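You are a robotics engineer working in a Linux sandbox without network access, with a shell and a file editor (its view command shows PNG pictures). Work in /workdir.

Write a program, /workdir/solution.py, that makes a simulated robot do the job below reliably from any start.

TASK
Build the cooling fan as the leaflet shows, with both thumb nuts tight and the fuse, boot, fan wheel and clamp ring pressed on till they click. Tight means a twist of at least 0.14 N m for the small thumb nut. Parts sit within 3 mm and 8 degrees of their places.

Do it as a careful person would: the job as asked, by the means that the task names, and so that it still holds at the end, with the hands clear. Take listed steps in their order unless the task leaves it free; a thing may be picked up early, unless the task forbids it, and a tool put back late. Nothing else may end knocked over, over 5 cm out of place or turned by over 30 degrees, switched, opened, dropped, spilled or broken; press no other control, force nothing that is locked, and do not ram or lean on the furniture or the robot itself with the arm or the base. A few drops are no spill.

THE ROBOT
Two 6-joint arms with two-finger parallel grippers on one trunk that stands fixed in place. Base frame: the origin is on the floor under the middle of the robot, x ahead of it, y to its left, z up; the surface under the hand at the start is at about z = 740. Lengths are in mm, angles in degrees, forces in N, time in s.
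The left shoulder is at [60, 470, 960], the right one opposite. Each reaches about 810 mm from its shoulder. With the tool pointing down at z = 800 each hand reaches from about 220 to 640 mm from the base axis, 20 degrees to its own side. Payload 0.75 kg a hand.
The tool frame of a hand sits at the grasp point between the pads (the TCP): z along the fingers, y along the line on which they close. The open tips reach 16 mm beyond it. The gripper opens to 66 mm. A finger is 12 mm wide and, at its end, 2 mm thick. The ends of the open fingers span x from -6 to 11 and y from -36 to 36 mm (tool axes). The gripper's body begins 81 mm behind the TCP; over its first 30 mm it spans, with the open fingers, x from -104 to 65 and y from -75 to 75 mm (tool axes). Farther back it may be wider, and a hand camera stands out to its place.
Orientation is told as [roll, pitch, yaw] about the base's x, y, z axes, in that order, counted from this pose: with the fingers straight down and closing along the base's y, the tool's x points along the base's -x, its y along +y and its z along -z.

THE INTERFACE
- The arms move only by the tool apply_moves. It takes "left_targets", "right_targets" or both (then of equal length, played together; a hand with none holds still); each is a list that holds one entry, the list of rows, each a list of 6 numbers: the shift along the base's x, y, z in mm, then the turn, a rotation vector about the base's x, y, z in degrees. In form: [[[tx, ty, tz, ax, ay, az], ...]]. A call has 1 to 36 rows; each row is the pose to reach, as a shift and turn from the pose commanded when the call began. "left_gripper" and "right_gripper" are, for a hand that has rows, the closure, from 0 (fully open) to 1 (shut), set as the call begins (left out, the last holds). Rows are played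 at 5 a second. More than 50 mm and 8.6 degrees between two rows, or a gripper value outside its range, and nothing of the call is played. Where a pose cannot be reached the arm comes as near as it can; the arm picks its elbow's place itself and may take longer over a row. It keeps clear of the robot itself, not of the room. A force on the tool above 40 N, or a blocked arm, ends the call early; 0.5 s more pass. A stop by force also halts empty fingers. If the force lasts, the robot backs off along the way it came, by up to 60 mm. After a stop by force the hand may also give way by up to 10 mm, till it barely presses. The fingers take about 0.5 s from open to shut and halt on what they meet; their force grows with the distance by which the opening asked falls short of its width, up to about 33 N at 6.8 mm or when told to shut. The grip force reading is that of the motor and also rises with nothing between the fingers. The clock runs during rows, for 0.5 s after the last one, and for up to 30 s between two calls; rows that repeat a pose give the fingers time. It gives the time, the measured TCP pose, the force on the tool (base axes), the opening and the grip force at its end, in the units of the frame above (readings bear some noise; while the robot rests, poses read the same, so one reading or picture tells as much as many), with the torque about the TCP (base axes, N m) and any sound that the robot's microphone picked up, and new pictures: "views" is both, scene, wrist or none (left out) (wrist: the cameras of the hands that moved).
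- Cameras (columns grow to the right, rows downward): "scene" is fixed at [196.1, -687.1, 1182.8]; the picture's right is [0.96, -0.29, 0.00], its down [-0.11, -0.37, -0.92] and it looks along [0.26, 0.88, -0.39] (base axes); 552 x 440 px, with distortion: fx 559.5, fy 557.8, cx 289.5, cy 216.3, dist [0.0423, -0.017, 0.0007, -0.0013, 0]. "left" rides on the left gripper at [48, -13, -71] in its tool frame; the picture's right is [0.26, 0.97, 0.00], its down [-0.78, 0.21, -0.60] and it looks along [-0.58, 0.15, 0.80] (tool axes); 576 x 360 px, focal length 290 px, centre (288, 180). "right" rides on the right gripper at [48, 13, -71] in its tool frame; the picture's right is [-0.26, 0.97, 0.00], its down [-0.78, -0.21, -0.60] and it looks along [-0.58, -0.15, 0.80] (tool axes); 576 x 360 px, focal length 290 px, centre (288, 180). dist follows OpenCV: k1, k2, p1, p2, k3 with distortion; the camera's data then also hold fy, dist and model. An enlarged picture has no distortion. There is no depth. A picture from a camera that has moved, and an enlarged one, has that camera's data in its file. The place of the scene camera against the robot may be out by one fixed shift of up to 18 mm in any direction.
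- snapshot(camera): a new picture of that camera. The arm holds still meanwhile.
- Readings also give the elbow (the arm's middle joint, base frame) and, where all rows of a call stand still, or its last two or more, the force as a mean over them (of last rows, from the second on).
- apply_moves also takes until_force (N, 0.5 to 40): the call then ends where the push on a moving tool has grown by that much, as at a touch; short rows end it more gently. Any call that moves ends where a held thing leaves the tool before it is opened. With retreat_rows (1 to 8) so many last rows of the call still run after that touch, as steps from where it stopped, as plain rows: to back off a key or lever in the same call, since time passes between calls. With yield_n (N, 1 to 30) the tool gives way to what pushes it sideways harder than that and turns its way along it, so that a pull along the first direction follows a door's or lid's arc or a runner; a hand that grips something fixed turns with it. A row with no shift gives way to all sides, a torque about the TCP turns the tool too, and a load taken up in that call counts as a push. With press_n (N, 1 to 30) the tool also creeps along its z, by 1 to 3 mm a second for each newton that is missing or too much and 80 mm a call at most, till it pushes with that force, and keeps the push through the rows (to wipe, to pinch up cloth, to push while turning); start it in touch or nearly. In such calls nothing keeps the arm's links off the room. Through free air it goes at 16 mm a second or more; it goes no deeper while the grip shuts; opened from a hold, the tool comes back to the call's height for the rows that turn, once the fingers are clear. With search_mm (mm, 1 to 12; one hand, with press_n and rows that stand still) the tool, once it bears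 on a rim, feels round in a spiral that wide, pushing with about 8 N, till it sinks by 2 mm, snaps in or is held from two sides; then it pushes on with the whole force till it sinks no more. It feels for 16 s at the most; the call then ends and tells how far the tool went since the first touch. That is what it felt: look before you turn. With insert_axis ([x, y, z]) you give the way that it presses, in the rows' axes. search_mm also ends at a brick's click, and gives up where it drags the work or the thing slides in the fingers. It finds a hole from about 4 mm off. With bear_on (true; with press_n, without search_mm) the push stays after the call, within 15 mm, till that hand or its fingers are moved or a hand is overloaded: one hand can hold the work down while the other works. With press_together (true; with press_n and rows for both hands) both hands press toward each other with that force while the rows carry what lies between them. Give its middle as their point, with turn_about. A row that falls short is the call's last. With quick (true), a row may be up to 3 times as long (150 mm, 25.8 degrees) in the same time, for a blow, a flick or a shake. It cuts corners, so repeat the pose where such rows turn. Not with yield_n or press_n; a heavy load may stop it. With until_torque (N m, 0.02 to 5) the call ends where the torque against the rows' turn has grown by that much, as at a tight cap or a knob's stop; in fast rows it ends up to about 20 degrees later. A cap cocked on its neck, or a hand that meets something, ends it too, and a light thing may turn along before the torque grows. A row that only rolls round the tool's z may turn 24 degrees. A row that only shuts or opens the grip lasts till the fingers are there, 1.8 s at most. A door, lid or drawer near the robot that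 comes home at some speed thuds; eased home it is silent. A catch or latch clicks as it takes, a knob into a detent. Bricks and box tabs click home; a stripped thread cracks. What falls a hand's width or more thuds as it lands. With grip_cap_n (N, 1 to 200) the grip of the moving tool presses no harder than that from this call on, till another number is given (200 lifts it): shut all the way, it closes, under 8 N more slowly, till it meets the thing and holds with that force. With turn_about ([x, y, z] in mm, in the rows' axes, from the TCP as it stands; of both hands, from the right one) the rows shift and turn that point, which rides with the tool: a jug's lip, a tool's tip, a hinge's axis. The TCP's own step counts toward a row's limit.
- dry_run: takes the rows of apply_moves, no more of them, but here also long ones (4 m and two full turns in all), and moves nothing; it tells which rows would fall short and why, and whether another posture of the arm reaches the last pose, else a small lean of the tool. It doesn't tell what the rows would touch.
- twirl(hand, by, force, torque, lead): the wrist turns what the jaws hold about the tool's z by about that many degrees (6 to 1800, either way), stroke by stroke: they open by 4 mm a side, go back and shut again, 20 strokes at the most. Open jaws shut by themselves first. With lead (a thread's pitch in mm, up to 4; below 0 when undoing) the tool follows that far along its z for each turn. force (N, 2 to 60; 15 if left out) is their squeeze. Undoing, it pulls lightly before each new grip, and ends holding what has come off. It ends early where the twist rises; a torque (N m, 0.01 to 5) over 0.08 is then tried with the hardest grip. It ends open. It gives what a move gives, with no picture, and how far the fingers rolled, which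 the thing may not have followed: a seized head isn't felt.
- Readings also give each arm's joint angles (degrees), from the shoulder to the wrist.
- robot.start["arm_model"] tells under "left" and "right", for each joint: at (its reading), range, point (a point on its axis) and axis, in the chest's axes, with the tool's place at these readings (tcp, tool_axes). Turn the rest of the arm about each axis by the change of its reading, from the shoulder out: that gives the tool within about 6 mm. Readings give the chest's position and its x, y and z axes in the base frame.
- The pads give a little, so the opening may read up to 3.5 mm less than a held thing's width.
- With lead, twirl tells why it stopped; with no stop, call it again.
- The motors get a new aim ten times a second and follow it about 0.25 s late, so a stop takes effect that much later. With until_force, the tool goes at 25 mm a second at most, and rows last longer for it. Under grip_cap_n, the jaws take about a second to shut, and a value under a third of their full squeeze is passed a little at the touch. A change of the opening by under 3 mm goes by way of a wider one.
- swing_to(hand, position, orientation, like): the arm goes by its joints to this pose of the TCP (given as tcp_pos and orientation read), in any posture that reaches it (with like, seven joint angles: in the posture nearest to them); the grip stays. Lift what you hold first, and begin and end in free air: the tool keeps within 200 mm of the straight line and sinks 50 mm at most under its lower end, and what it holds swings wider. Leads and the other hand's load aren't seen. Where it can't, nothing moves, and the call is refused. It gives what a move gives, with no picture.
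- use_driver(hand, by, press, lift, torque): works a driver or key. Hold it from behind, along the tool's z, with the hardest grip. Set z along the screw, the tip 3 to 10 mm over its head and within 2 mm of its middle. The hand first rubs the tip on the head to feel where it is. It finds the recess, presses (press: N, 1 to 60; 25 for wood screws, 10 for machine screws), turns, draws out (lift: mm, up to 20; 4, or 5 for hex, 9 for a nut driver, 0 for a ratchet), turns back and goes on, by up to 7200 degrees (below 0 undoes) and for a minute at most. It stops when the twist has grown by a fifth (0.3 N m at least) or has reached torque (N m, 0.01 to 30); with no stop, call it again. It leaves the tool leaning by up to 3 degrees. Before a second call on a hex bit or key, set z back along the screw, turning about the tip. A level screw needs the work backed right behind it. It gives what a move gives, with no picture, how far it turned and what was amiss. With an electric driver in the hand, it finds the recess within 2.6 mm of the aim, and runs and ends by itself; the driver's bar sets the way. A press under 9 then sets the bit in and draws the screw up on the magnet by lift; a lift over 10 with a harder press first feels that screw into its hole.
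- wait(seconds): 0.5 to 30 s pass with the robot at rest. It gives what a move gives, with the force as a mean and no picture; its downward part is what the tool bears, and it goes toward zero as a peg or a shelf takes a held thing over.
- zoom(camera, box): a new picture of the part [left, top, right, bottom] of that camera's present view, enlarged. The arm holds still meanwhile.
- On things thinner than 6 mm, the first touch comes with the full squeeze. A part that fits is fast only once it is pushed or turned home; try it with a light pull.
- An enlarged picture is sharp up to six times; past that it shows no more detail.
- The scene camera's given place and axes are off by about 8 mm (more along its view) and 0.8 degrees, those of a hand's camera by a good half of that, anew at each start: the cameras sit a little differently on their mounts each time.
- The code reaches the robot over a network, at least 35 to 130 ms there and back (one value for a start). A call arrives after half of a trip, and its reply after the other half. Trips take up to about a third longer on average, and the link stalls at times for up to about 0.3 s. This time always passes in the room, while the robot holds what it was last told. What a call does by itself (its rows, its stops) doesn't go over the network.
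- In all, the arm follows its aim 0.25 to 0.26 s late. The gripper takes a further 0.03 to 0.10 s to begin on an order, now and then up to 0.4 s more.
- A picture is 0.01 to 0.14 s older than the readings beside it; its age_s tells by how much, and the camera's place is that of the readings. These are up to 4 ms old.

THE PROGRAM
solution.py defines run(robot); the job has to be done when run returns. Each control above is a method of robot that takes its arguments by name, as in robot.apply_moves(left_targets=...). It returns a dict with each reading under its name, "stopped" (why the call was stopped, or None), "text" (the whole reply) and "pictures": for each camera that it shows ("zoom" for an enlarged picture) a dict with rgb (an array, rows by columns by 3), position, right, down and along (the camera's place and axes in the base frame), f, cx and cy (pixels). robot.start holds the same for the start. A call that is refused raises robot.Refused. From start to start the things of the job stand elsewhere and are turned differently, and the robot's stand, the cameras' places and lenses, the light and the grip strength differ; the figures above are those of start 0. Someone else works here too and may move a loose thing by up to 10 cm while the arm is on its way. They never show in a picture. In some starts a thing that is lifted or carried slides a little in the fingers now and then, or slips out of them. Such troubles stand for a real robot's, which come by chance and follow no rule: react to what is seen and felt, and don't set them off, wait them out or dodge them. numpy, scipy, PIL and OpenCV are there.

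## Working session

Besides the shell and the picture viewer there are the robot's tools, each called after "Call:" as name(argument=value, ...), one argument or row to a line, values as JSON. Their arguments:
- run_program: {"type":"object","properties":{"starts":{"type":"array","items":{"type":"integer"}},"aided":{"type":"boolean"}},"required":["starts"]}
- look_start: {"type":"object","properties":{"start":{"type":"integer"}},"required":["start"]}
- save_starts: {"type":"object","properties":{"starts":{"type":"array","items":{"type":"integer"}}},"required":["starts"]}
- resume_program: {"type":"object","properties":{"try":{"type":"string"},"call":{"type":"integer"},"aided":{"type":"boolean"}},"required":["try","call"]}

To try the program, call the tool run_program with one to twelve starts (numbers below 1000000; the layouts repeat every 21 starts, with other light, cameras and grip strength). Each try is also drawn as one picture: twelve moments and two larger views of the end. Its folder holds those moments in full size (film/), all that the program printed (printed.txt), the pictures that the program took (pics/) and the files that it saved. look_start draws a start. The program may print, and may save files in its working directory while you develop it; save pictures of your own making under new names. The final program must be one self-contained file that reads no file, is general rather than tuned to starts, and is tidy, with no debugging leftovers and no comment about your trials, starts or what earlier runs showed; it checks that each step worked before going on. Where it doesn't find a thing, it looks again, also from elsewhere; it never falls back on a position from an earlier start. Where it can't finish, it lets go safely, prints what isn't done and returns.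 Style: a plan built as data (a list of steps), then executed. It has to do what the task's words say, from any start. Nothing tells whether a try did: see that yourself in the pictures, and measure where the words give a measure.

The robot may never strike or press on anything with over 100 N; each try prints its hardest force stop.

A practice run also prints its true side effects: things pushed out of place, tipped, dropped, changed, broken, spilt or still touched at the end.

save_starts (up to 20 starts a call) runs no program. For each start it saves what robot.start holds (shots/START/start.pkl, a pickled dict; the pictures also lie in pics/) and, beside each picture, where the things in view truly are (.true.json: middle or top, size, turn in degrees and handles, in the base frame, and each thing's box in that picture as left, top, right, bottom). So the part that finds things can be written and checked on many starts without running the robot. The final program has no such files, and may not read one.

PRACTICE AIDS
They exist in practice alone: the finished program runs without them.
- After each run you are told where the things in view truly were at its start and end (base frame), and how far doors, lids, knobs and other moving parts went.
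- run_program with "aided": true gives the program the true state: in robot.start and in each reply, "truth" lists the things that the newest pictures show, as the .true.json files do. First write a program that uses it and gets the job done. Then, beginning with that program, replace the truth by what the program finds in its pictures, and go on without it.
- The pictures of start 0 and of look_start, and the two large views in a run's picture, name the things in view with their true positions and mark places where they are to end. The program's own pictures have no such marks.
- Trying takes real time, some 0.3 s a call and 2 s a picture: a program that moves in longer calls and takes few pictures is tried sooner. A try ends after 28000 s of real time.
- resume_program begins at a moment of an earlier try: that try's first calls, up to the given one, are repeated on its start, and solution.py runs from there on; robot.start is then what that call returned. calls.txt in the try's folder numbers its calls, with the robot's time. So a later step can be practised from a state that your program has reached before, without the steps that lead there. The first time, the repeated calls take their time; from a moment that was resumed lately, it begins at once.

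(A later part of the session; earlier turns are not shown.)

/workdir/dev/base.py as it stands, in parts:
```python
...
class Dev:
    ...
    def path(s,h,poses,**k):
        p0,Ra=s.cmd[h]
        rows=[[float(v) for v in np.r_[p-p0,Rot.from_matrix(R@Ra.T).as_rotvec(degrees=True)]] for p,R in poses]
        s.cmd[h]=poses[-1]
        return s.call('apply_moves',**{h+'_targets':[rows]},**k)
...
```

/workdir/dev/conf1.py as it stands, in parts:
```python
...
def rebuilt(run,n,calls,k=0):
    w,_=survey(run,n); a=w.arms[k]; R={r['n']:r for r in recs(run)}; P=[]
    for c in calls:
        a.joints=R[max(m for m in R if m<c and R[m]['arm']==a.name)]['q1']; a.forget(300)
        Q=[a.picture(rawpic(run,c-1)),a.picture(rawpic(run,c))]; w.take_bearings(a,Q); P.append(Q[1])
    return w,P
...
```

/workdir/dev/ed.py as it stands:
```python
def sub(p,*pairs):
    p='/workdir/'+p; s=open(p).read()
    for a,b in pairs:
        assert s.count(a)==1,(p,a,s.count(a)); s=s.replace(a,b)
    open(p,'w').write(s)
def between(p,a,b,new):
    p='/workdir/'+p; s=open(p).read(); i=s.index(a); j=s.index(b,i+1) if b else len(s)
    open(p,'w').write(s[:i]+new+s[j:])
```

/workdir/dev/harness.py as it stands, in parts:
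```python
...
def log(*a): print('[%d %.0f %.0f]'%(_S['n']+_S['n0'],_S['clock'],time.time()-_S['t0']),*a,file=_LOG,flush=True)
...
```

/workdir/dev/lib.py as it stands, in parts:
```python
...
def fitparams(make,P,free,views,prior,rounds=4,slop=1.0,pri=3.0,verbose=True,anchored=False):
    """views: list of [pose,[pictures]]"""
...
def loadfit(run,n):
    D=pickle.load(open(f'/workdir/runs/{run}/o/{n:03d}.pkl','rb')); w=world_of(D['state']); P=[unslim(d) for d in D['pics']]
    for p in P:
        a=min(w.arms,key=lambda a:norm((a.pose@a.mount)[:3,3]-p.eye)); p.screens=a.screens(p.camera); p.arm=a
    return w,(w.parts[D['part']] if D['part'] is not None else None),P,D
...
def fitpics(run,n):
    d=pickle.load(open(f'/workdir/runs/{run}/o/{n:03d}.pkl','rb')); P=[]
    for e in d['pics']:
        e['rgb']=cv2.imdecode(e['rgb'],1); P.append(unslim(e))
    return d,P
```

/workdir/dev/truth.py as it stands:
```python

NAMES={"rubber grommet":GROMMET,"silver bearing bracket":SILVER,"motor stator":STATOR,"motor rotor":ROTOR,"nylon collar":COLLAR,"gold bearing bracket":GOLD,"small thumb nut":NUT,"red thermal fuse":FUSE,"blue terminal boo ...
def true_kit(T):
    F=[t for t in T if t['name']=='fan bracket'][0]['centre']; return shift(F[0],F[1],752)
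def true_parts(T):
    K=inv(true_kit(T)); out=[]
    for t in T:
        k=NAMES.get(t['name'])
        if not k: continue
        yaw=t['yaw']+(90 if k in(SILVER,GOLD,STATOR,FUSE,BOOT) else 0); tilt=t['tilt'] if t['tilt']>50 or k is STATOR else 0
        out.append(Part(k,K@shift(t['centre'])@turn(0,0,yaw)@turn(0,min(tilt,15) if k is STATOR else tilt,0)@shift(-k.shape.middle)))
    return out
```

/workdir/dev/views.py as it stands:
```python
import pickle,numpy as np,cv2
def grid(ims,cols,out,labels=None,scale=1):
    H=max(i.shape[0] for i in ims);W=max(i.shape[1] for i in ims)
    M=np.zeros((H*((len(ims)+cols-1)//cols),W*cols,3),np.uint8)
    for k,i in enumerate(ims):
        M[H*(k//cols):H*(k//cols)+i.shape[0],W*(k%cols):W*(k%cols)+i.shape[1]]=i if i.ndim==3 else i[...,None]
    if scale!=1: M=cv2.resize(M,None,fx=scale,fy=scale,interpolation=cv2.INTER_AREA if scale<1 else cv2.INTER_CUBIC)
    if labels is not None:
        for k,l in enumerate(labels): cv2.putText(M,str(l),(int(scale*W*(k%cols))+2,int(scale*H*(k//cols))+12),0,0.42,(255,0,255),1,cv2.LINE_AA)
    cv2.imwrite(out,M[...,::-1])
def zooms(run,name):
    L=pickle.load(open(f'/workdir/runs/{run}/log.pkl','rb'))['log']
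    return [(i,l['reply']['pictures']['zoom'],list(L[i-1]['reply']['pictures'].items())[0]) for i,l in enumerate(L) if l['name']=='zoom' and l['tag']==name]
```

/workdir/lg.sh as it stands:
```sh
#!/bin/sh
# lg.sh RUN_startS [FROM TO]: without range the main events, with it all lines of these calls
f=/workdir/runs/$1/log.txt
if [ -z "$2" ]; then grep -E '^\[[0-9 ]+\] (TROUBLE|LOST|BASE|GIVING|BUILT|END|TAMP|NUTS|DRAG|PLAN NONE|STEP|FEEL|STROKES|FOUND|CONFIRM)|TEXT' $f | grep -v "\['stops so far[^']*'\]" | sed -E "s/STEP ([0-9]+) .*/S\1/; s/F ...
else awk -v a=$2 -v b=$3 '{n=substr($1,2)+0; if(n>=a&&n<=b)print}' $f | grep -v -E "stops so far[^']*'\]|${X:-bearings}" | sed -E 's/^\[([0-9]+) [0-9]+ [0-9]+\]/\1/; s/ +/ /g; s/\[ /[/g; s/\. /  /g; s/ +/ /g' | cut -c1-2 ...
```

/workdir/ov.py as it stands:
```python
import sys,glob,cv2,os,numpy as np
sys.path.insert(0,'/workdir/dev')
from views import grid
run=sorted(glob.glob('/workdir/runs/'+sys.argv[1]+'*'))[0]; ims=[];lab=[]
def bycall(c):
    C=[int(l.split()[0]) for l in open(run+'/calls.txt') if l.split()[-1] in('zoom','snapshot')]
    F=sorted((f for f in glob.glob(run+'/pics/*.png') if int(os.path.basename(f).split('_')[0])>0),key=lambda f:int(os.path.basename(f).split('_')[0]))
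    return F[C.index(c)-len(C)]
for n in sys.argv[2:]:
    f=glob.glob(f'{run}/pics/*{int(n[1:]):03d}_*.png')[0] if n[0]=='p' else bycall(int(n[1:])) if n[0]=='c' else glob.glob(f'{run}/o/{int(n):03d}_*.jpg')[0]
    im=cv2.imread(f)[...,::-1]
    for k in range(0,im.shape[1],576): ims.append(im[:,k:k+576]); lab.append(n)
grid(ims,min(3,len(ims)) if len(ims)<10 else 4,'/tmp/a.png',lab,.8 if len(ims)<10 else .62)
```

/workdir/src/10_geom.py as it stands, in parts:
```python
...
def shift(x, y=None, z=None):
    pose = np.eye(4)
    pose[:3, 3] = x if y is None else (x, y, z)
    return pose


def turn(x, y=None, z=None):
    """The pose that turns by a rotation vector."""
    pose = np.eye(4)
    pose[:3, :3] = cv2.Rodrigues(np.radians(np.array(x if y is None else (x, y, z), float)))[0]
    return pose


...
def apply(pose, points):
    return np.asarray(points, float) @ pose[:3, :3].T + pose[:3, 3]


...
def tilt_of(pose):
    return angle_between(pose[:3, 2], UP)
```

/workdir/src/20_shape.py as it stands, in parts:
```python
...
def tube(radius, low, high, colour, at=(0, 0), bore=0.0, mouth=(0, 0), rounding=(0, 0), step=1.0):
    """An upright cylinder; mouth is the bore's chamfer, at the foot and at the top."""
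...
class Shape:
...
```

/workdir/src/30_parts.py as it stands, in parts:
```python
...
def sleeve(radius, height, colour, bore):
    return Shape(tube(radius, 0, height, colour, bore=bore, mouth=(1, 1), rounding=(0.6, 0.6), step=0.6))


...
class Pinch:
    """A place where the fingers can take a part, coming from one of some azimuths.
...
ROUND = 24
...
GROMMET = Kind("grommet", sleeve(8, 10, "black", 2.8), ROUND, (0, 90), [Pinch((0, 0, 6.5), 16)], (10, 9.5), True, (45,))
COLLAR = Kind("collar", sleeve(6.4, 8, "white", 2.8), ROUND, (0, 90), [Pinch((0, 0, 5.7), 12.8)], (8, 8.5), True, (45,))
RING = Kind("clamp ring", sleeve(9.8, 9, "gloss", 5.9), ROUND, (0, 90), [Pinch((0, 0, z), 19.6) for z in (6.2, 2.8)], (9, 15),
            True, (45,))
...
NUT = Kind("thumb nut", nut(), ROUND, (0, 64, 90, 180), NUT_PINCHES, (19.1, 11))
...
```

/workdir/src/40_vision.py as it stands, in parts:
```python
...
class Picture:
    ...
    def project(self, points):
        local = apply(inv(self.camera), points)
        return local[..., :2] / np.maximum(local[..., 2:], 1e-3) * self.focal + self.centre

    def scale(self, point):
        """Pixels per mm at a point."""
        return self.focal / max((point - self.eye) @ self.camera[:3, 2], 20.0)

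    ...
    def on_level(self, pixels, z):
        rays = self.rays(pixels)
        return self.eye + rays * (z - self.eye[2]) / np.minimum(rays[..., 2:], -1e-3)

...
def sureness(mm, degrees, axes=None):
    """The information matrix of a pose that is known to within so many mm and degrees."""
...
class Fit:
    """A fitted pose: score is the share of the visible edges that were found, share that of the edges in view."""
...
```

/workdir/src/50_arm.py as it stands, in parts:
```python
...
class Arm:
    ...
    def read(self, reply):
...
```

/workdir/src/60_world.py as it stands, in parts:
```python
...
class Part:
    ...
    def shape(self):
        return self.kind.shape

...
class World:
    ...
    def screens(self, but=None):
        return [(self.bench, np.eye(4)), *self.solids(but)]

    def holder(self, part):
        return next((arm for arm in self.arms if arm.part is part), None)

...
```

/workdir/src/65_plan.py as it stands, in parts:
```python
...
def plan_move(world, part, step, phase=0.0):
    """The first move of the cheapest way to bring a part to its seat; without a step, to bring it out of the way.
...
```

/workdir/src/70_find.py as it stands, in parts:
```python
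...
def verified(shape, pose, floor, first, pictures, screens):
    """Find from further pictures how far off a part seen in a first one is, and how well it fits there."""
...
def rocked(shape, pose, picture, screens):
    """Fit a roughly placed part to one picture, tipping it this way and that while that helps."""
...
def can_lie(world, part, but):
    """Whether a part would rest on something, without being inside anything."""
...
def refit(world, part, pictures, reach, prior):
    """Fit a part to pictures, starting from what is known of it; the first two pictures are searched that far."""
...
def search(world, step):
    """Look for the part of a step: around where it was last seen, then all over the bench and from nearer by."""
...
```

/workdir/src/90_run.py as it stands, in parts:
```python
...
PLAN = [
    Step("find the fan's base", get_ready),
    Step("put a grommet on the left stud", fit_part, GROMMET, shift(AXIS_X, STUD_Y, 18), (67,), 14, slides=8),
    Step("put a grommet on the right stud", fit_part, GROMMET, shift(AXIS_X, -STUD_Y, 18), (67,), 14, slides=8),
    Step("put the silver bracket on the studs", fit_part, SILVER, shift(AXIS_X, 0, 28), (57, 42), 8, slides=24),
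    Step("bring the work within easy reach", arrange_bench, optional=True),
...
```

```bash
cd /workdir; grep -n "^NUT\|^COLLAR\|^RING\|^GROMMET" -A3 src/30_parts.py | cut -c1-200; sed -n '/^class Kind/,/^def \|^[A-Z]* = /p' src/30_parts.py | head -60; cd dev; export OMP_NUM_THREADS=1; python - <<EOF
from conf1 import *
run='047_start86'
w,P1=rebuilt(run,1076,(1061,),1); w,P2=rebuilt(run,1076,(1066,),0)
part=Part(NUT,shift(-31,7,74)@turn(180,0,0)@shift(-NUT.shape.middle))
f=refit(w,part,P1+P2,5,Fit(part.pose,information=sureness(4,8))); print(f.score,f.share,apply(f.pose,NUT.shape.middle),tilt_of(f.pose))
for P in (P1,P2):
  g=verified(NUT.shape,rocked(NUT.shape,part.pose,P[0],w.screens()).pose,64,P[0],P1+P2,w.screens()); print(g.score,apply(g.pose,NUT.shape.middle),tilt_of(g.pose))
part.pose=f.pose; w.parts.append(part); print(can_lie(w,part,part))
m=plan_move(w,part,PLAN[11]); print(m and (m.arm.name,m.hold.pinch,m.is_last))
EOF
```

```text
187:GROMMET = Kind("grommet", sleeve(8, 10, "black", 2.8), ROUND, (0, 90), [Pinch((0, 0, 6.5), 16)], (10, 9.5), True, (45,))
188:COLLAR = Kind("collar", sleeve(6.4, 8, "white", 2.8), ROUND, (0, 90), [Pinch((0, 0, 5.7), 12.8)], (8, 8.5), True, (45,))
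189:RING = Kind("clamp ring", sleeve(9.8, 9, "gloss", 5.9), ROUND, (0, 90), [Pinch((0, 0, z), 19.6) for z in (6.2, 2.8)], (9, 15),
190-            True, (45,))
191-SILVER = Kind("silver bracket", bracket("steel", 12, (0, 8), (0, 10.5), 3.1), 2, (0, 90, 180),
192-              boss_pinches(6.7, (0, 10.5), 8), (10.5, 13))
--
204:NUT_PINCHES = [Pinch((0, 0, 14.8), 22), Pinch((0, 0, 12.5), 22, cost=1.5), Pinch((0, 0, 16), 22, cost=30.0, offset=(-2, 0, -1))]
205:NUT = Kind("thumb nut", nut(), ROUND, (0, 64, 90, 180), NUT_PINCHES, (19.1, 11))
206-KIT = {GROMMET: 2, SILVER: 1, STATOR: 1, ROTOR: 1, COLLAR: 1, GOLD: 1, NUT: 2, FUSE: 1, BOOT: 1, WHEEL: 1, RING: 1}
207-
class Kind:
    """A kind of part. It looks the same in so many spins about its axis, can lie at these tilts and be propped up at others.

    The crown is the height at which the fingertips can press it down, and their opening for that.
    """
    name: str
    shape: Shape
    spins: int
    tilts: tuple
    pinches: list
    crown: tuple
    reversible: bool = False
    leans: tuple = ()
    slotted: bool = False
    weight: float = 0.0

    def flips(self):
        return [np.eye(4), shift(2 * self.shape.middle[2] * UP) @ turn(0, 180, 0)][:1 + self.reversible]

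    def twins(self):
        return np.array([flip @ turn(0, 0, 360 * k / self.spins) for flip in self.flips for k in range(self.spins)])

    def twin(self, pose, like):
        """Of the poses in which the part looks the same, the one that is turned most like another."""
        pose = min((pose @ flip for flip in self.flips), key=lambda twin: angle_between(twin[:3, 2], like[:3, 2]))
        between = pose[:3, :3].T @ like[:3, :3]
        spin = heading((between[0, 0] + between[1, 1], between[1, 0] - between[0, 1]))
        return pose @ turn(0, 0, spin if self.spins == ROUND else spin - wrap(spin, 360 / self.spins))

    def lying(self, spot, yaw, tilt):
        """The pose of the part as it rests on a spot."""
        pose = turn(0, 0, yaw) @ turn(0, tilt, 0) @ shift(-self.shape.middle)
        return shift(spot - UP * apply(pose, self.shape.cloud)[:, 2].min()) @ pose

    def laid_flat(self, pose, floor):
        """The nearest pose in which the part rests on a level floor."""
        twins = [*self.twins, *(self.twins @ turn(0, 0, 90) if self.slotted else ())]
        ups = [pose[:3, :3] @ (turn(0, tilt, 0) @ twin)[2, :3] for tilt in self.tilts for twin in twins]
        middle = shift(apply(pose, self.shape.middle))
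        pose = middle @ swing(max(ups, key=lambda up: up[2]), UP) @ inv(middle) @ pose
        return shift(0, 0, floor - apply(pose, self.shape.cloud)[:, 2].min()) @ pose


def ground(points, margin=0.0):
0.6714598251952344 0.7380231220493572 [-30.75   7.24  74.21] 170.11656576508884
0.15727511591469506 [-30.68   7.21  74.07] 170.0808183531241
0.07273440549036268 [-11.85  -9.06  63.53] 171.5818191429414
True
None
```

```bash
cd /workdir; sed -n '/^def nut/,/^$/p;/^class Pinch/,/^$/p;/^def sleeve/,/^$/p' src/30_parts.py; X='bearings|edge|wiggle|CHECKP|glide|grip|travel' N=70 ./lg.sh 047_start103 440 700 | sed -E 's/moved.*TRUE/TRUE/; s/yaw [-0-9.]+ //' | cut -c1-170
```

```text
def nut():
    return Shape(tube(11, 9, 19.1, "brass", bore=2.8, rounding=(1.5, 1.5), step=0.8), marking((0, 0), 10.1, 19.1),
                 tube(6.5, 0, 10, "brass", bore=2.9, mouth=(1.2, 0), rounding=(0.5, 0), step=0.8))

def sleeve(radius, height, colour, bore):
    return Shape(tube(radius, 0, height, colour, bore=bore, mouth=(1, 1), rounding=(0.6, 0.6), step=0.6))

class Pinch:
    """A place where the fingers can take a part, coming from one of some azimuths.

440 refit o038 rotor sc 0.71 sh 0.89 gr -3.0 [-25.3 15.1 71 ] tilt 1 [-0.8 1.2] TRUE d[0 1 0.] T1 Y-6 z[70 153.]
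445 refit o039 rotor sc 0.70 sh 0.88 gr -3.3 [-25 10.1 52.6] tilt 1 [-0.4 1.4] TRUE d[-0 1 1.] T1 Y-7 z[52 135.]
457 refit o040 rotor sc 0.69 sh 0.75 gr -4.4 [-23.6 11.1 34.8] tilt 1 [-0.6 0.1] TRUE d[-0 1 -0.] T0 Y-9 z[35 117.]
466 refit o041 rotor sc 0.75 sh 0.75 gr -0.9 [-23.9 10.7 30.1] tilt 0 [-0.1 0.2] TRUE d[0 1 0.] T0 Y-9 z[30 112.]
466 check_seat -> 0.6268475600299439
466 STEP 7 put the collar on the shaft
467 PLAN collar [-226 -106 -4.] T68 left (0, 0, 5.7) az -24 lean 31 -> [-24 10 56.] T0 az 18 lean 50 [-55 55 61 56 59 -99.] 4.0 10.2s
472 refit o042 fan wheel sc 0.74 sh 0.97 gr 2.6 [-206.3 -143.8 -14.1] tilt 0 [-0.1 0.3] TRUE d[1 -1 -2.] T0 Y-87 z[-12 29.]
474 refit o043 collar sc 0.52 sh 0.61 gr 0.4 [-221 -102.1 -5.5] tilt 90 [-52.9 -22.1] TRUE d[17 -316 2.] T0 Y123 z[-12 -4.]
474 TROUBLE Trouble('the collar lies otherwise than it seemed') ['carry_out', 'action', 'fit_part', 'pick', 'grasp', 'look']
476 PLAN collar [-225 -104 -6.] T90 left (0, 0, 5.7) az 2 lean 37 -> [-24 10 56.] T0 az 3 lean 55 [-54 49 78 73 44 71.] 4.0 12.0s
480 refit o044 fan wheel sc 0.68 sh 0.72 gr -0.1 [-207.7 -142.2 -12.6] tilt 0 [-0.1 0 ] TRUE d[-1 1 -0.] T0 Y-87 z[-12 29.]
482 refit o045 collar sc 0.49 sh 0.46 gr 1.0 [-229.9 -106.6 -1.3] tilt 119 [-33.3 37.7] TRUE d[10 -316 5.] T0 Y123 z[-12 -4.]
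482 TROUBLE Trouble('the collar lies otherwise than it seemed') ['carry_out', 'action', 'fit_part', 'pick', 'grasp', 'look']
484 PLAN NONE collar [-229.9 -106.6 -1.3] tilt 119 [-33.3 37.7] yaw -36.0
484 PLAN NONE collar [-229.9 -106.6 -1.3] tilt 119 [-33.3 37.7] yaw -36.0
484 PLAN NONE collar [-229.9 -106.6 -1.3] tilt 119 [-33.3 37.7] yaw -36.0
484 PLAN NONE collar [-229.9 -106.6 -1.3] tilt 119 [-33.3 37.7] yaw -36.0
484 PLAN fan wheel [-208 -142 8.] T0 right (0, 0, 28.5) az -32 lean 0 -> [-260 -280 -12.] T0 az 47 lean 0 [48 21 121 -3 36 -3.] 34 0.3s
489 refit o046 fan wheel sc 0.68 sh 0.83 gr 0.8 [-207.1 -141.7 -11.8] tilt 1 [0.8 -0 ] TRUE d[0 1 1.] T0 Y-87 z[-12 29.]
492 refit o047 fan wheel sc 0.65 sh 0.76 gr -0.3 [-207.4 -141.5 -10.9] tilt 0 [0.2 -0.1] TRUE d[-0 2 2.] T0 Y-87 z[-12 29.]
504 refit o048 fan wheel sc 0.65 sh 0.65 gr 0.2 [-206.4 -140.5 30.3] tilt 1 [0.5 -0.2] TRUE d[1 1 1.] T0 Y-86 z[30 71.]
508 refit o049 fan wheel sc 0.63 sh 0.65 gr 1.3 [-261.2 -281.9 15.6] tilt 0 [-0.2 0.1] TRUE d[-0 2 0.] T1 Y-94 z[15 57.]
518 refit o050 fan wheel sc 0.68 sh 0.77 gr 0.6 [-259.3 -282.8 -10.7] tilt 1 [0.5 0.1] TRUE d[-1 2 2.] T0 Y-99 z[-12 29.]
519 PLAN collar [-232 -104 -3.] T119 right (0, 0, 5.7) az 131 lean 11 -> [-24 10 56.] T0 az 33 lean 50 [55 59 53 -42 22 47.] 4.0 0.6s
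523 refit o051 collar sc 0.16 sh 1.00 gr -0.4 [-226.8 -102.2 -5.4] tilt 90 [-38.9 42 ] TRUE d[12 -311 3.] T0 Y123 z[-12 -4.]
523 inspect -> False
523 LOST collar [-232 -104 -3.]
523 TROUBLE Trouble("the collar isn't where it was") ['carry_out', 'action', 'fit_part', 'pick', 'grasp', 'look', 'keep_in_sight']
564 refit o052 fan wheel sc 0.71 sh 0.40 gr -0.3 [-259.4 -285.7 -10.4] tilt 0 [-0.1 0.2] TRUE d[-1 -1 2.] T0 Y-99 z[-12 29.]
564 refit o053 gold bracket sc 0.64 sh 0.24 gr 0.1 [-47.6 -306.3 -11.4] tilt 1 [-0.4 1 ] TRUE d[0 -1 1.] T0 Y4 z[-12 9.]
564 refit o054 thumb nut sc 0.78 sh 1.00 gr -0.1 [-137.1 -260.8 0.6] tilt 0 [-0.2 0.1] TRUE d[-0 -1 1.] T0 Y-174 z[0 19.]
564 refit o055 thumb nut sc 0.72 sh 1.00 gr -0.3 [-137.1 -260.7 0.4] tilt 0 [0.2 0.1] TRUE d[-0 -1 1.] T0 Y-174 z[0 19.]
564 refit o056 thumb nut sc 0.72 sh 1.00 gr -0.3 [-118.3 -79.4 -0.2] tilt 1 [-0.7 -0.5] TRUE d[-0 1 0.] T0 Y-19 z[0 19.]
564 refit o057 thumb nut sc 0.79 sh 1.00 gr -0.2 [-118.3 -79.4 0.3] tilt 1 [0.6 0.5] TRUE d[-0 1 1.] T0 Y-19 z[0 19.]
564 refit o058 thumb nut sc 0.72 sh 0.66 gr -0.5 [-118.3 -79.1 -0.1] tilt 1 [-0.1 0.6] TRUE d[-0 1 0.] T0 Y-19 z[0 19.]
564 refit o059 fuse sc 0.79 sh 1.00 gr -0.1 [-159.3 -40.5 -11.7] tilt 1 [0.1 -0.6] TRUE d[-0 0 1.] T0 Y64 z[-12 5.]
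564 refit o060 fuse sc 0.87 sh 1.00 gr -0.4 [-159.2 -40.4 -11.6] tilt 1 [0.2 -1 ] TRUE d[-0 0 1.] T0 Y64 z[-12 5.]
564 refit o061 fuse sc 0.82 sh 1.00 gr 0.1 [-159.6 -40.7 -11.2] tilt 2 [-0.5 -2.1] TRUE d[-1 -0 1.] T0 Y64 z[-12 5.]
564 refit o062 boot sc 0.87 sh 1.00 gr 0.2 [3.6 -121 1.4] tilt 2 [-1.9 -1.3] TRUE d[-1 -0 2.] T0 Y143 z[0 17.]
572 CONFIRM collar [-243 210 -7.] True 0.70 collar
572 FOUND collar [-242 212 -8.] T3 MISSING []
573 PLAN collar [-242 212 -8.] T3 left (0, 0, 5.7) az -106 lean 11 -> [-24 10 56.] T0 az -41 lean 15 [-40 52 53 -2 57 4.] 4.0 2.7s
577 refit o063 collar sc 0.88 sh 1.00 gr 1.8 [-242.8 213 -10.5] tilt 5 [-0.1 -4.7] TRUE d[-1 1 2.] T0 Y123 z[-12 -4.]
580 refit o064 collar sc 0.91 sh 1.00 gr 1.9 [-242.9 212.7 -10.4] tilt 2 [0 1.5] TRUE d[-1 1 2.] T0 Y123 z[-12 -4.]
590 refit o065 collar sc 0.77 sh 0.94 gr 1.9 [-243 212.5 24.1] tilt 4 [-1.7 -3.6] TRUE d[-1 1 2.] T0 Y124 z[22 31.]
591 PLAN collar [-243 212 28.] T4 left (0, 0, 5.7) az -120 lean 14 -> [-24 10 56.] T0 az -30 lean 18 [-41 49 59 3 50 -14.] 4.0 0.4s
598 refit o066 collar sc 0.76 sh 0.92 gr -1.4 [-27.9 11.1 136 ] tilt 3 [0.9 2.7] TRUE d[-3 2 3.] T4 Y-158 z[132 142.]
604 refit o067 collar sc 0.74 sh 0.92 gr 0.6 [-24.3 9.8 117.9] tilt 1 [-0.1 0.6] TRUE d[-3 1 3.] T4 Y-158 z[114 124.]
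610 FEEL [0.8 -1.1 58.2] -> [2 -2.8 58.1 -0.8 -0.8 0 ] F [-6 6 4.]
616 refit o068 collar sc 0.77 sh 0.93 gr 0.5 [-21.3 7.6 121 ] tilt 1 [-0.5 1.1] TRUE d[-2 2 2.] T5 Y-158 z[118 127.]
623 FEEL [0.5 -0.2 57.6] -> [0.7 -1.6 57.6 -0.6 -0.7 0 ] F [-6 6 6.]
629 refit o069 collar sc 0.75 sh 0.93 gr -0.6 [-24.5 9.2 119.7] tilt 0 [-0.4 0 ] TRUE d[-4 1 3.] T5 Y-159 z[116 125.]
641 FEEL [-0.1 -1 58.4] -> [2.3 -3.3 58.2 -0.6 -0.7 -0 ] F [-6 4 8.]
647 refit o070 collar sc 0.74 sh 0.91 gr -0.6 [-22.2 9.5 116.1] tilt 0 [-0.1 0.2] TRUE d[-3 2 2.] T4 Y-160 z[113 122.]
654 FEEL [0.6 -0 58.1] -> [1.3 -3.1 57.8 -0.5 -0.5 -0 ] F [-4 3 10.]
655 TROUBLE Trouble("the collar doesn't go on") ['carry_out', 'action', 'fit_part', 'descend']
659 PLAN collar [-24 11 141.] T1 left (0, 0, 5.7) az -31 lean 18 -> [-200 -100 -12.] T0 az -55 lean 18 [-60 51 71 1 37 2.] 26.8 2.6s
664 refit o071 collar sc 0.73 sh 0.93 gr -0.4 [-200.3 -100.8 12.1] tilt 2 [1.6 1.2] TRUE d[-1 2 3.] T3 Y168 z[8 17.]
673 refit o072 collar sc 0.83 sh 1.00 gr 1.5 [-197.4 -101.9 -10.1] tilt 4 [4 -2.] TRUE d[-0 1 2.] T0 Y168 z[-12 -4.]
674 PLAN collar [-197 -102 -7.] T0 left (0, 0, 5.7) az -63 lean 20 -> [-24 11 56.] T0 az -26 lean 20 [-42 48 61 6 49 -18.] 4.0 1.9s
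677 refit o073 collar sc 0.85 sh 1.00 gr 2.1 [-196.8 -102.1 -10.6] tilt 4 [3.2 -2.6] TRUE d[0 1 1.] T0 Y168 z[-12 -4.]
681 refit o074 collar sc 0.87 sh 1.00 gr 2.4 [-197.3 -101.6 -10.5] tilt 4 [3.3 -2.1] TRUE d[-0 1 1.] T0 Y168 z[-12 -4.]
693 refit o075 collar sc 0.76 sh 0.94 gr 2.0 [-196 -103.8 26.7] tilt 4 [3.7 -0.2] TRUE d[0 1 2.] T0 Y167 z[25 34.]
694 PLAN collar [-195 -104 32.] T4 left (0, 0, 5.7) az 8 lean 18 -> [-24 11 56.] T0 az -47 lean 21 [-39 47 65 -5 44 21.] 4.0 0.3s
```

```bash
cd /workdir; python ov.py 047_start103 64 66 67 69
```

```text
(no output)
```

View /tmp/a.png

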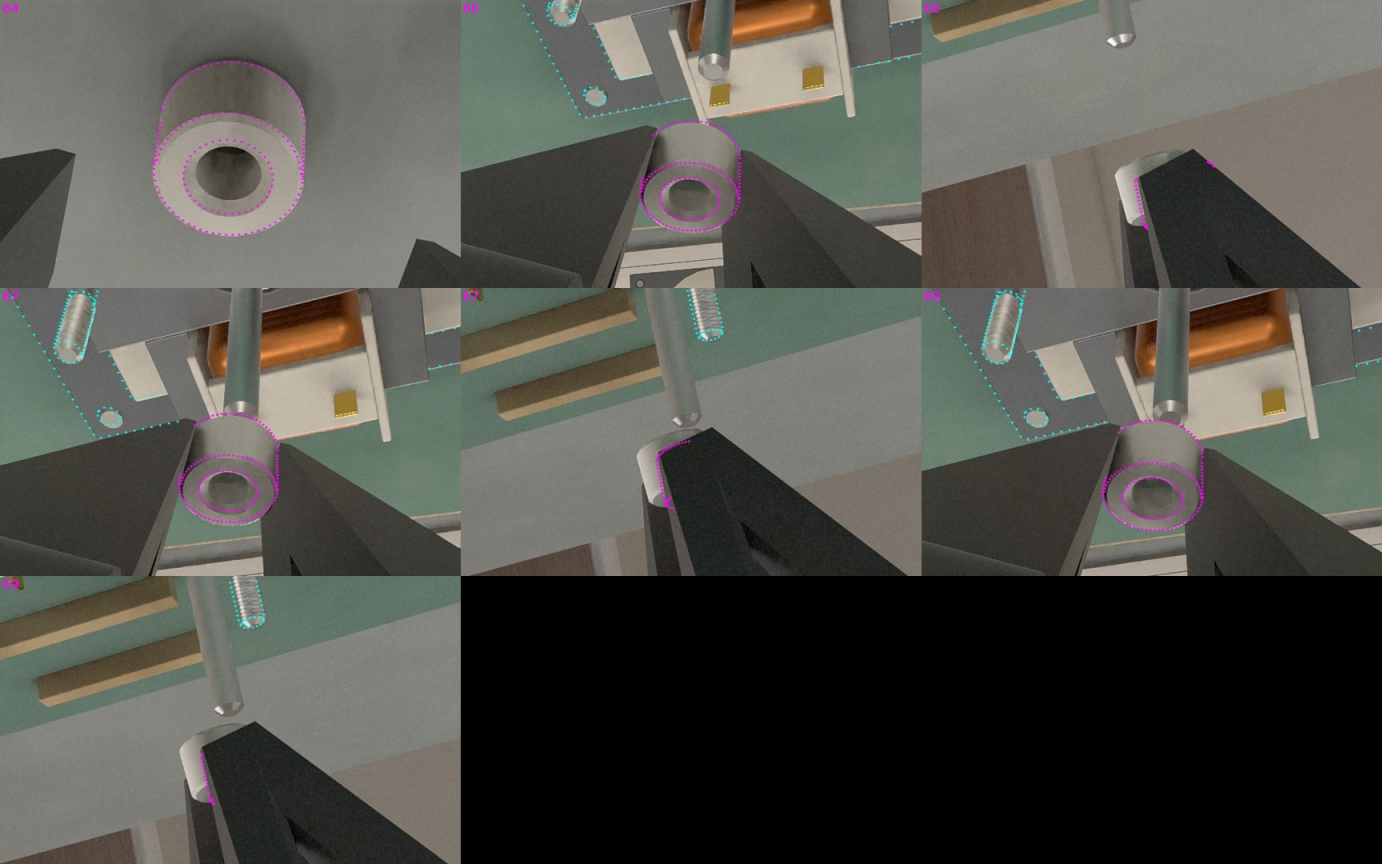

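```bash
cd /workdir; for k in collar grommet "clamp ring" "thumb nut" fuse boot; do echo -n "$k: "; cat runs/04[347]_*/log.txt | grep "refit o... $k" | grep -E "T0 .*z\[ *-12" | python -c "
import sys,re,numpy as np
R=[]
for l in sys.stdin:
    m=re.search(r'sc (\S+) sh (\S+) gr (\S+) .*tilt (\d+).*TRUE d\[(.*?)\]',l); d=np.array(m[5].split(),float)
    if float(m[1])>.65 and float(m[2])>.9 and abs(d).max()<6: R.append([float(m[1]),float(m[3]),min(int(m[4]),180-int(m[4])),d[2]])
print(len(R),np.mean(R,0).round(2),np.std(R,0).round(2))"; done; cat src/20_shape.py | sed -n 1,110p
```

```text
collar: 30 [0.86 1.91 2.37 1.67] [0.03 0.89 1.92 0.65]
grommet: 36 [ 0.88 -0.03  2.14  0.22] [0.03 0.67 0.75 0.63]
clamp ring: 28 [ 0.78 -0.03  2.61  0.68] [0.03 0.76 2.26 0.6 ]
thumb nut: 57 [ 0.73 -0.24  0.3   0.53] [0.03 0.8  0.56 0.7 ]
fuse: 53 [ 0.88 -0.38  1.66  0.49] [0.04 0.94 1.4  0.77]
boot: 84 [ 0.88 -0.22  1.81  0.57] [0.04 0.9  1.28 0.82]
# ---------------------------------------------------------------------------
# Solid models, built from upright tubes and convex blocks
# ---------------------------------------------------------------------------

@dataclass
class Piece:
    """An edge row is: point, tangent, the two face normals, rounding, length."""
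    edges: np.ndarray
    skin: np.ndarray = field(default_factory=lambda: np.zeros((0, 6)))
    colour: str = ""
    tube: tuple = None
    planes: np.ndarray = None
    slack: float = 0.15
    corners: np.ndarray = field(default_factory=lambda: np.zeros((0, 3)))

    def slid(self, pose):
        """The piece after a shift and a turn that keep it upright."""
        turning, edges = pose[:3, :3].T, self.edges
        return replace(self, edges=np.c_[apply(pose, edges[:, :3]), edges[:, 3:12] @ np.kron(np.eye(3), turning), edges[:, 12:]],
                       skin=np.c_[apply(pose, self.skin[:, :3]), self.skin[:, 3:] @ turning],
                       tube=self.tube and (*apply(pose, (*self.tube[:2], 0))[:2], *self.tube[2:4], *self.tube[4:] + pose[2, 3]),
                       planes=None if self.planes is None else self.planes @ inv(pose), corners=apply(pose, self.corners))


def edge_rows(points, tangents, first, second, rounding, length):
    rows = np.zeros((len(points), 14))
    rows[:, :3], rows[:, 3:6], rows[:, 6:9], rows[:, 9:12] = points, tangents, first, second
    rows[:, 12], rows[:, 13] = rounding, length
    return rows


def spread(a, b, step):
    """Evenly spaced points between a and b, and their spacing."""
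    a, b = np.asarray(a, float), np.asarray(b, float)
    count = max(1, int(norm(b - a) / step + 0.37))
    return a + np.multiply.outer((np.arange(count) + 0.5) / count, b - a), norm(b - a) / count


def line(a, b, first=(0, 0, 0), second=(0, 0, 0), rounding=0.0, step=1.0):
    """A straight edge; without face normals it shows from every side."""
    points, length = spread(a, b, step)
    tangent = unit(np.subtract(b, a))
    if np.cross(first, second) @ tangent < 0:
        tangent = -tangent
    return edge_rows(points, tangent, first, second, rounding, length)


def spokes(radius, step):
    count = max(10, int(2 * np.pi * radius / step))
    angles = np.arange(count) * 2 * np.pi / count
    return np.c_[np.cos(angles), np.sin(angles), np.zeros(count)]


def circle(at, radius, z, first, second, rounding, step):
    """A round edge; the face normals are given as (outward, upward)."""
    out = spokes(radius + rounding, step)
    first, second = (unit(out * n[0] + UP * n[1]) for n in (first, second))
    return edge_rows(out * radius + (*at, z), unit(np.cross(first, second)), first, second,
                     rounding, 2 * np.pi * (radius + rounding) / len(out))


def tube(radius, low, high, colour, at=(0, 0), bore=0.0, mouth=(0, 0), rounding=(0, 0), step=1.0):
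    """An upright cylinder; mouth is the bore's chamfer, at the foot and at the top."""
    ends = (*at, low + rounding[0]), (*at, high - rounding[1])
    edges = [line(*ends, rounding=radius, step=step), line(*ends[::-1], rounding=radius, step=step)]
    out = spokes(radius, 3 * step)
    skin = [np.c_[out * radius + (*at, z), out] for z in spread(low, high, 3 * step)[0]]
    for z, side, chamfer, corner in zip((low, high), (-1, 1), mouth, rounding):
        edges.append(circle(at, radius - corner, z - side * corner, (1, 0), (0, side), corner, step))
        if bore:
            edges.append(circle(at, bore + chamfer, z, (-0.01, side), (0, side), 0, step))
        for r in spread(bore + chamfer, radius, 3 * step)[0]:
            out = spokes(r, 3 * step)
            skin.append(np.c_[out * r + (*at, z), out * 0 + UP * side])
    return Piece(np.vstack(edges), np.vstack(skin), colour, tube=(*at, radius, bore, low, high),
                 slack=0.15 + 0.3 * max(rounding))


def block(xs, ys, zs, colour, rounding=0.0, step=1.0):
    spans, axes = np.sort(np.array([xs, ys, zs], float)), np.eye(3)
    core = spans + (rounding, -rounding)
    edges, skin, planes = [], [], []
    for i, j, k in ((0, 1, 2), (1, 2, 0), (2, 0, 1)):
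        for a, b in itertools.product((0, 1), repeat=2):
            foot = axes[j] * core[j, a] + axes[k] * core[k, b]
            edges.append(line(foot + axes[i] * core[i, 0], foot + axes[i] * core[i, 1],
                              axes[j] * (2 * a - 1), axes[k] * (2 * b - 1), rounding, step))
        face = np.array([axes[j] * u + axes[k] * v for u in spread(*spans[j], 3 * step)[0]
                         for v in spread(*spans[k], 3 * step)[0]])
        for a in (0, 1):
            normal = axes[i] * (2 * a - 1)
            planes.append([*normal, -spans[i, a] * (2 * a - 1)])
            skin.append(np.c_[face + axes[i] * spans[i, a], face * 0 + normal])
    return Piece(np.vstack(edges), np.vstack(skin), colour, planes=np.array(planes), slack=0.15 + 0.3 * rounding)


def hull(corners, slack=0.15):
    """A convex solid that only hides and blocks things."""
    planes = ConvexHull(np.array(corners, float)).equations
    distinct = np.unique(planes.round(3), axis=0, return_index=True)[1]
    return Piece(np.zeros((0, 14)), planes=planes[distinct], slack=slack, corners=np.array(corners, float))


class Shape:
    def __init__(self, *pieces):
        self.pieces = pieces
        self.tubes = np.array([(*p.tube, p.slack) for p in pieces if p.tube]).reshape(-1, 7)
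        self.hulls = [p for p in pieces if p.planes is not None]
        self.edges = np.vstack([p.edges for p in pieces])
        skin = np.vstack([p.skin for p in pieces])
```

```bash
cd /workdir; sed -n '/^class Fit/,$p' src/40_vision.py
```

```text
class Fit:
    """A fitted pose: score is the share of the visible edges that were found, share that of the edges in view."""
    pose: np.ndarray
    score: float = 0.0
    share: float = 0.0
    information: np.ndarray = None
    grown: float = 0.0


def best_fit(fits):
    return max(fits, key=lambda fit: fit.score, default=Fit(np.eye(4)))


def loosened(information, mm, degrees):
    return np.linalg.inv(np.linalg.inv(information) + np.linalg.inv(sureness(mm, degrees)))


def fused(first, second):
    information = first.information + second.information
    step = np.linalg.solve(information, second.information @ difference(second.pose, first.pose))
    return replace(first, pose=nudged(first.pose, step), information=information)


def refine(shape, pose, pictures, prior, slop=2.0, screens=(), anchor=None, stride=1, size_doubt=1e-4):
    """Pull the model onto the edges within about slop mm; prior tells how well anchor is known.

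    In each picture the thing may seem larger than it is by about the share size_doubt, and set aside by the picture's slack.
    """
    anchor = pose if anchor is None else anchor
    doubts = np.ravel([(size_doubt, picture.slack, picture.slack) for picture in pictures])
    fit, warps = Fit(pose, information=prior), 0 * doubts
    for blur in (slop, max(slop / 3, 0.25), 0.12):
        views = []
        for picture, which in zip(pictures, np.eye(len(pictures))):
            drawn = trace(shape, pose, picture, screens, stride)
            if len(drawn.points) >= 6:
                scale = picture.scale(apply(pose, drawn.points.mean(0)))
                outward = drawn.pixels - picture.project(apply(pose, shape.middle))
                warp = which @ warps.reshape(-1, 3)
                drawn.pixels = drawn.pixels + outward * warp[0] + scale * warp[1:]
                warping = np.kron(which, np.c_[(outward * drawn.normals).sum(1), scale * drawn.normals])
                views.append((picture, drawn, scale, warping, *edges_near(picture, drawn, int(np.clip(2 * blur * scale, 4, 48)))))
        if not views:
            return Fit(pose, information=prior)
        for ease in (0.8, 0.6, 0.45, 0.33, 0.25):
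            information = block_diag(prior, np.diag(1 / doubts ** 2))
            pull = np.r_[prior @ difference(anchor, pose), -warps / doubts ** 2]
            found = total = 1e-9
            for picture, drawn, scale, warping, where, strength in views:
                moved, rates = pixel_rates(picture, pose, drawn)
                rates, noise = np.c_[rates, warping], np.hypot(0.6, 0.1 * scale)
                misses = where - (moved + warping @ warps)[:, None]
                odds = strength ** 2 * np.exp(-0.5 * misses ** 2 / (noise ** 2 + (blur * ease * scale) ** 2))
                worth = np.minimum(drawn.spans / 6, 1) * np.where(drawn.contour, 1, 0.5)
                weights = worth * odds.sum(1) / (odds.sum(1) + 0.15) / noise ** 2
                information += (rates.T * weights) @ rates
                pull += (rates.T * weights) @ ((odds * misses).sum(1) / (odds.sum(1) + 1e-9))
                found += worth @ (strength * np.exp(-0.5 * (misses / np.hypot(1.0, 0.25 * scale)) ** 2)).max(1)
                total += worth.sum()
            step = np.linalg.solve(information, pull)
            pose, warps = nudged(pose, step[:6]), warps + step[6:]
        fit = Fit(pose, found / max(total, 2.0), max(view[1].share for view in views),
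                  np.linalg.inv(np.linalg.inv(information)[:6, :6]), max(warps[::3], key=abs))
    return fit


def slide(shape, poses, picture, reach, grain, screens=(), stride=1, screened=True, peaks=1):
    """Slide each pose across the picture by up to reach mm to the place, or the few peaks, where its edges match best.

    The match is made at about grain mm a pixel. Gives (match, pose) pairs, the best first.
    """
    results = []
    scale = picture.scale(poses[0][:3, 3])
    shrink = 2 ** (max(0, round(2 * np.log2(scale * grain))) / 2)
    layers = picture.edge_field(shrink)
    margin = int(reach * scale / shrink) + 2
    for pose in poses:
        drawn = trace(shape, pose, picture, screens, stride, screened)
        near = picture.holds(drawn.pixels, -margin * shrink)
        if near.sum() < 6:
            continue
        cells = ((drawn.pixels[near] + 0.5) / shrink).astype(int)
        low, high = cells.min(0), cells.max(0) + 1
        angle = 2 * np.arctan2(drawn.normals[near, 1], drawn.normals[near, 0])
        worth = (drawn.spans * np.where(drawn.contour, 1, 0.6))[near]
        stamp = np.zeros((*(high - low)[::-1], 4), np.float32)
        np.add.at(stamp, tuple((cells - low).T[::-1]),
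                  np.c_[np.cos(angle), np.sin(angle), np.cos(2 * angle), np.sin(2 * angle)] * worth[:, None] / worth.sum())
        window = cv2.warpAffine(layers, np.c_[np.eye(2), margin - low], tuple(map(int, high - low + 2 * margin)),
                                flags=cv2.INTER_NEAREST)
        matches = cv2.matchTemplate(window * QUANTUM, stamp, cv2.TM_CCORR)
        for _ in range(peaks):
            _, match, _, best = cv2.minMaxLoc(matches)
            cv2.circle(matches, best, 3, -1.0, cv2.FILLED)
            step = (np.array(best) - margin) * shrink / picture.scale(apply(pose, drawn.points[near].mean(0)))
            results.append((match, shift(picture.camera[:3, :2] @ step) @ pose))
    return sorted(results, key=lambda result: -result[0])
```

```bash
cd /workdir/dev; export OMP_NUM_THREADS=1; cat > colfit.py <<'EOF'
from lib import *
import re
def table_views(name,runs='04[347]_*',most=30):
    V=[]
    for f in sorted(glob.glob(f'/workdir/runs/{runs}/log.txt')):
        for l in open(f):
            m=re.search(r'refit o(\d+) '+name+r' sc (\S+) sh (\S+) gr (\S+) .*tilt (\d+).*TRUE d\[(.*?)\] T0 .*z\[ *(-12|0)\.',l)
            if m and float(m[2])>.7 and float(m[3])>.9 and abs(np.array(m[6].split(),float)).max()<6:
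                run=f.split('/')[3]
                if not os.path.exists(f'/workdir/runs/{run}/o/{m[1]}.pkl'): continue
                d,P=fitpics(run,int(m[1]))
                if P[0].scale(d['after'][:3,3])>7: V.append((d['after'],P,float(m[7])))
    return V[-most:]
if __name__=='__main__':
  for kind,P in ((COLLAR,dict(r=6.4,h=8,m=1,c=.6,b=2.8)),(GROMMET,dict(r=8,h=10,m=1,c=.6,b=2.8)),(RING,dict(r=9.8,h=9,m=1,c=.6,b=5.9))):
    V=table_views(kind.name); views=[]
    for T,pics,fl in V:
        mid=apply(T,kind.shape.middle); c=pics[0].on_level(pics[0].project(mid),fl+.4+P['h']/2); A=shift(c[0],c[1],fl+.4); views.append([A,pics,A])
    mk=lambda r,h,m,c,b:Shape(tube(r,0,h,'white',bore=b,mouth=(m,m),rounding=(c,c),step=.6))
    print(kind.name,len(V)); Q=fitparams(mk,P,['r','h','m','c'],views,sureness((5,5,.1),(.3,.3,1)),rounds=5,slop=.6,anchored=True,verbose=False); print({k:round(v,2) for k,v in Q.items()})
EOF
python colfit.py; grep -h -A12 "PLAN collar" ../runs/047_*/log.txt | grep -c xx; for r in ../runs/047_*; do grep -A400 "STEP 7" $r/log.txt | grep "grip 0.0" | sed -n 2p | cut -c1-50; done
```

```text
collar 30
{'r': np.float64(6.58), 'h': np.float64(8.43), 'm': np.float64(1.03), 'c': np.float64(0.62), 'b': 2.8}
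grommet 30
{'r': np.float64(7.96), 'h': np.float64(10.37), 'm': np.float64(0.97), 'c': np.float64(0.96), 'b': 2.8}
clamp ring 25
{'r': np.float64(9.8), 'h': np.float64(9.23), 'm': np.float64(1.45), 'c': np.float64(0.81), 'b': 5.9}
0
[464 458 898]   grip 0.0 -> 11.6 34.0 moved [-0.1 
[499 542 1074]   grip 0.0 -> 18.7 24.7 moved [-0. 
[490 519 898]   grip 0.0 -> 11.5 32.2 moved [ 0.9 
[542 578 993]   grip 0.0 -> 11.9 33.3 moved [ 0.  
[661 753 1122]   grip 0.0 -> 12.0 17.6 moved [ 0.1
[484 499 876]   grip 0.0 -> 11.6 24.5 moved [-0.6 
[571 690 1175]   grip 0.0 -> 18.2 31.0 moved [ 0. 
[468 484 862]   grip 0.0 -> 11.8 31.0 moved [-0.1 
```

```bash
cd /workdir; python - <<EOF
exec(open('/workdir/dev/ed.py').read())
sub('src/30_parts.py',
('''sleeve(6.4, 8, "white", 2.8), ROUND, (0, 90), [Pinch((0, 0, 5.7), 12.8)], (8, 8.5), True, (45,))''','''sleeve(6.6, 8.3, "white", 2.8), ROUND, (0, 90), [Pinch((0, 0, 5.7), 13.2)], (8, 8.5), True, (45,))'''))
EOF
cd dev; export OMP_NUM_THREADS=1; cat > colhand.py <<'EOF'
from lib import *
import re,lib
def cases(name,runs):
    for f in sorted(glob.glob(f'/workdir/runs/{runs}/log.txt')):
        k=0
        for l in open(f):
            m=re.search(r'refit o(\d+) '+name+r' sc (\S+) sh (\S+) gr (\S+) \[(.*?)\].*TRUE d\[(.*?)\]',l)
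            if m and float(m[5].split()[2])>112 and k<2:
                k+=1; yield f.split('/')[3],int(m[1]),np.array(m[6].split(),float)
if __name__=='__main__':
  E=[]
  for run,n,d in cases('collar','04[47]_*'):
    w,part,P,D=loadfit(run,n)
    if len(P)<2: continue
    arm=w.holder(part); true=apply(D['after'],(0,0,4))-d
    for p in P: p.slack=.2
    prior=Fit(part.pose,information=sureness((1.2,1,1),(1.5,4,1.5),arm.pose)); out=[d]
    for pics in (P[:1],P):
        f=refit(w,part,pics,5,prior); out.append(apply(f.pose,part.shape.middle)-true)
    E.append(out); print(run[2:],n,*[o.round(1) for o in out],'%.2f %.1f'%(f.score,100*f.grown))
  print(np.mean(E,0),np.std(E,0))
EOF
python colhand.py | sed -E 's/ +/ /g'
```

```text
4_start65 59 [0. 0. 1.] [ 0.3 -0. 1.4] [0.3 0.2 1. ] 0.74 1.3
4_start65 60 [ 1. -0. 1.] [ 1.1 -0.1 1.2] [1.1 0. 1. ] 0.77 -1.3
4_start66 44 [-1. 1. 1.] [-0.3 0.8 1. ] [-1.1 1. 1.1] 0.78 -1.0
4_start66 45 [-0. 1. 1.] [1. 0.7 0.7] [-0. 1. 1.] 0.78 -1.7
4_start69 39 [-1. 1. 1.] [-0.7 0.7 0.7] [-1.9 1.7 3. ] 0.76 -4.2
4_start69 40 [-1. 1. 1.] [-0.4 0.7 1. ] [-1.1 1.4 3.1] 0.73 -3.5
4_start74 46 [-1. 4. 4.] [-0. 3.3 3.8] [1.7 1.4 1.2] 0.59 -2.7
4_start74 47 [-1. 4. 3.] [0.1 3. 2.3] [1.7 1.4 0.7] 0.75 1.8
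4_start77 44 [1. 0. 1.] [ 1.6 -0.8 0.4] [ 1.3 -0.5 0.5] 0.81 2.0
4_start77 45 [ 2. -1. 1.] [ 2.1 -1.2 1. ] [ 1.9 -1. 1. ] 0.80 -1.2
4_start78 45 [ 2. -3. 2.] [ 2.8 -1.9 1.1] [ 3.4 -1.1 0.3] 0.75 1.3
4_start78 46 [ 2. -2. 2.] [ 2. -2. 2.3] [ 2. -2. 2.1] 0.64 -2.0
4_start79 50 [0. 0. 1.] [-0.7 0.2 1.6] [0. 0.1 1. ] 0.72 2.0
4_start79 51 [1. 0. 1.] [ 1. -0. 0.7] [1. 0. 1.] 0.74 2.5
4_start81 50 [-0. -0. 1.] [-0.5 0.1 1.4] [-0. 0. 1.] 0.75 0.5
4_start81 51 [-0. -0. 1.] [-0.3 0.1 1.5] [-2.1 0.2 2.6] 0.73 -2.2
7_start101 40 [-0. -1. 0.] [ 0.4 -1.2 0.1] [-0.1 -1. 0.2] 0.76 -2.0
7_start101 41 [-1. -0. 3.] [ 0.3 -0.7 1.1] [-1.2 0.1 3.2] 0.73 -3.5
7_start103 66 [-3. 2. 3.] [-0.9 1.3 1.2] [-0.8 1.3 1.3] 0.74 2.5
7_start103 67 [-3. 1. 3.] [-2.7 1. 3.3] [-4.1 1.4 4.6] 0.73 -4.4
7_start104 44 [1. 0. 1.] [-1.4 1.3 2.3] [0.9 0.1 1.1] 0.80 2.5
7_start104 45 [1. 0. 0.] [ 0.8 0. -0. ] [ 1. -0. 0.1] 0.82 2.0
7_start85 49 [-1. -1. 0.] [-2.6 -0.4 0.7] [-1.1 -1. 0. ] 0.83 1.9
7_start85 50 [-1. -1. 1.] [-1.6 -1. 1.1] [-1. -1.1 1. ] 0.83 1.6
7_start86 69 [1. 1. 1.] [0.5 0.8 1.4] [1. 1. 1.] 0.76 1.8
7_start86 70 [1. 0. 1.] [1.2 0.1 0.9] [0.9 0. 1.1] 0.77 1.0
7_start88 40 [2. 1. 1.] [2.3 0.9 1.2] [2.1 1. 1. ] 0.76 -0.7
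7_start88 41 [ 2. 0. -0.] [1.5 0.4 0.8] [1.4 0.6 1.8] 0.76 -1.5
7_start89 64 [-2. 0. 1.] [-2.2 0.1 1.1] [-2. 0. 1.] 0.76 1.1
7_start89 65 [-2. 0. 1.] [-2.1 0. 0.9] [-2. -0. 1.] 0.75 1.2
7_start93 44 [-0. 1. 1.] [-1.7 1.6 2. ] [-0. 1. 1.] 0.81 2.8
7_start93 45 [-0. 1. 1.] [-0.5 1.1 1.1] [0.1 1. 1. ] 0.81 2.1
[[-0.03 0.31 1.28]
 [ 0.02 0.28 1.29]
 [ 0.11 0.26 1.33]] [[1.38 1.36 0.94]
 [1.43 1.14 0.8 ]
 [1.56 0.91 0.99]]
```

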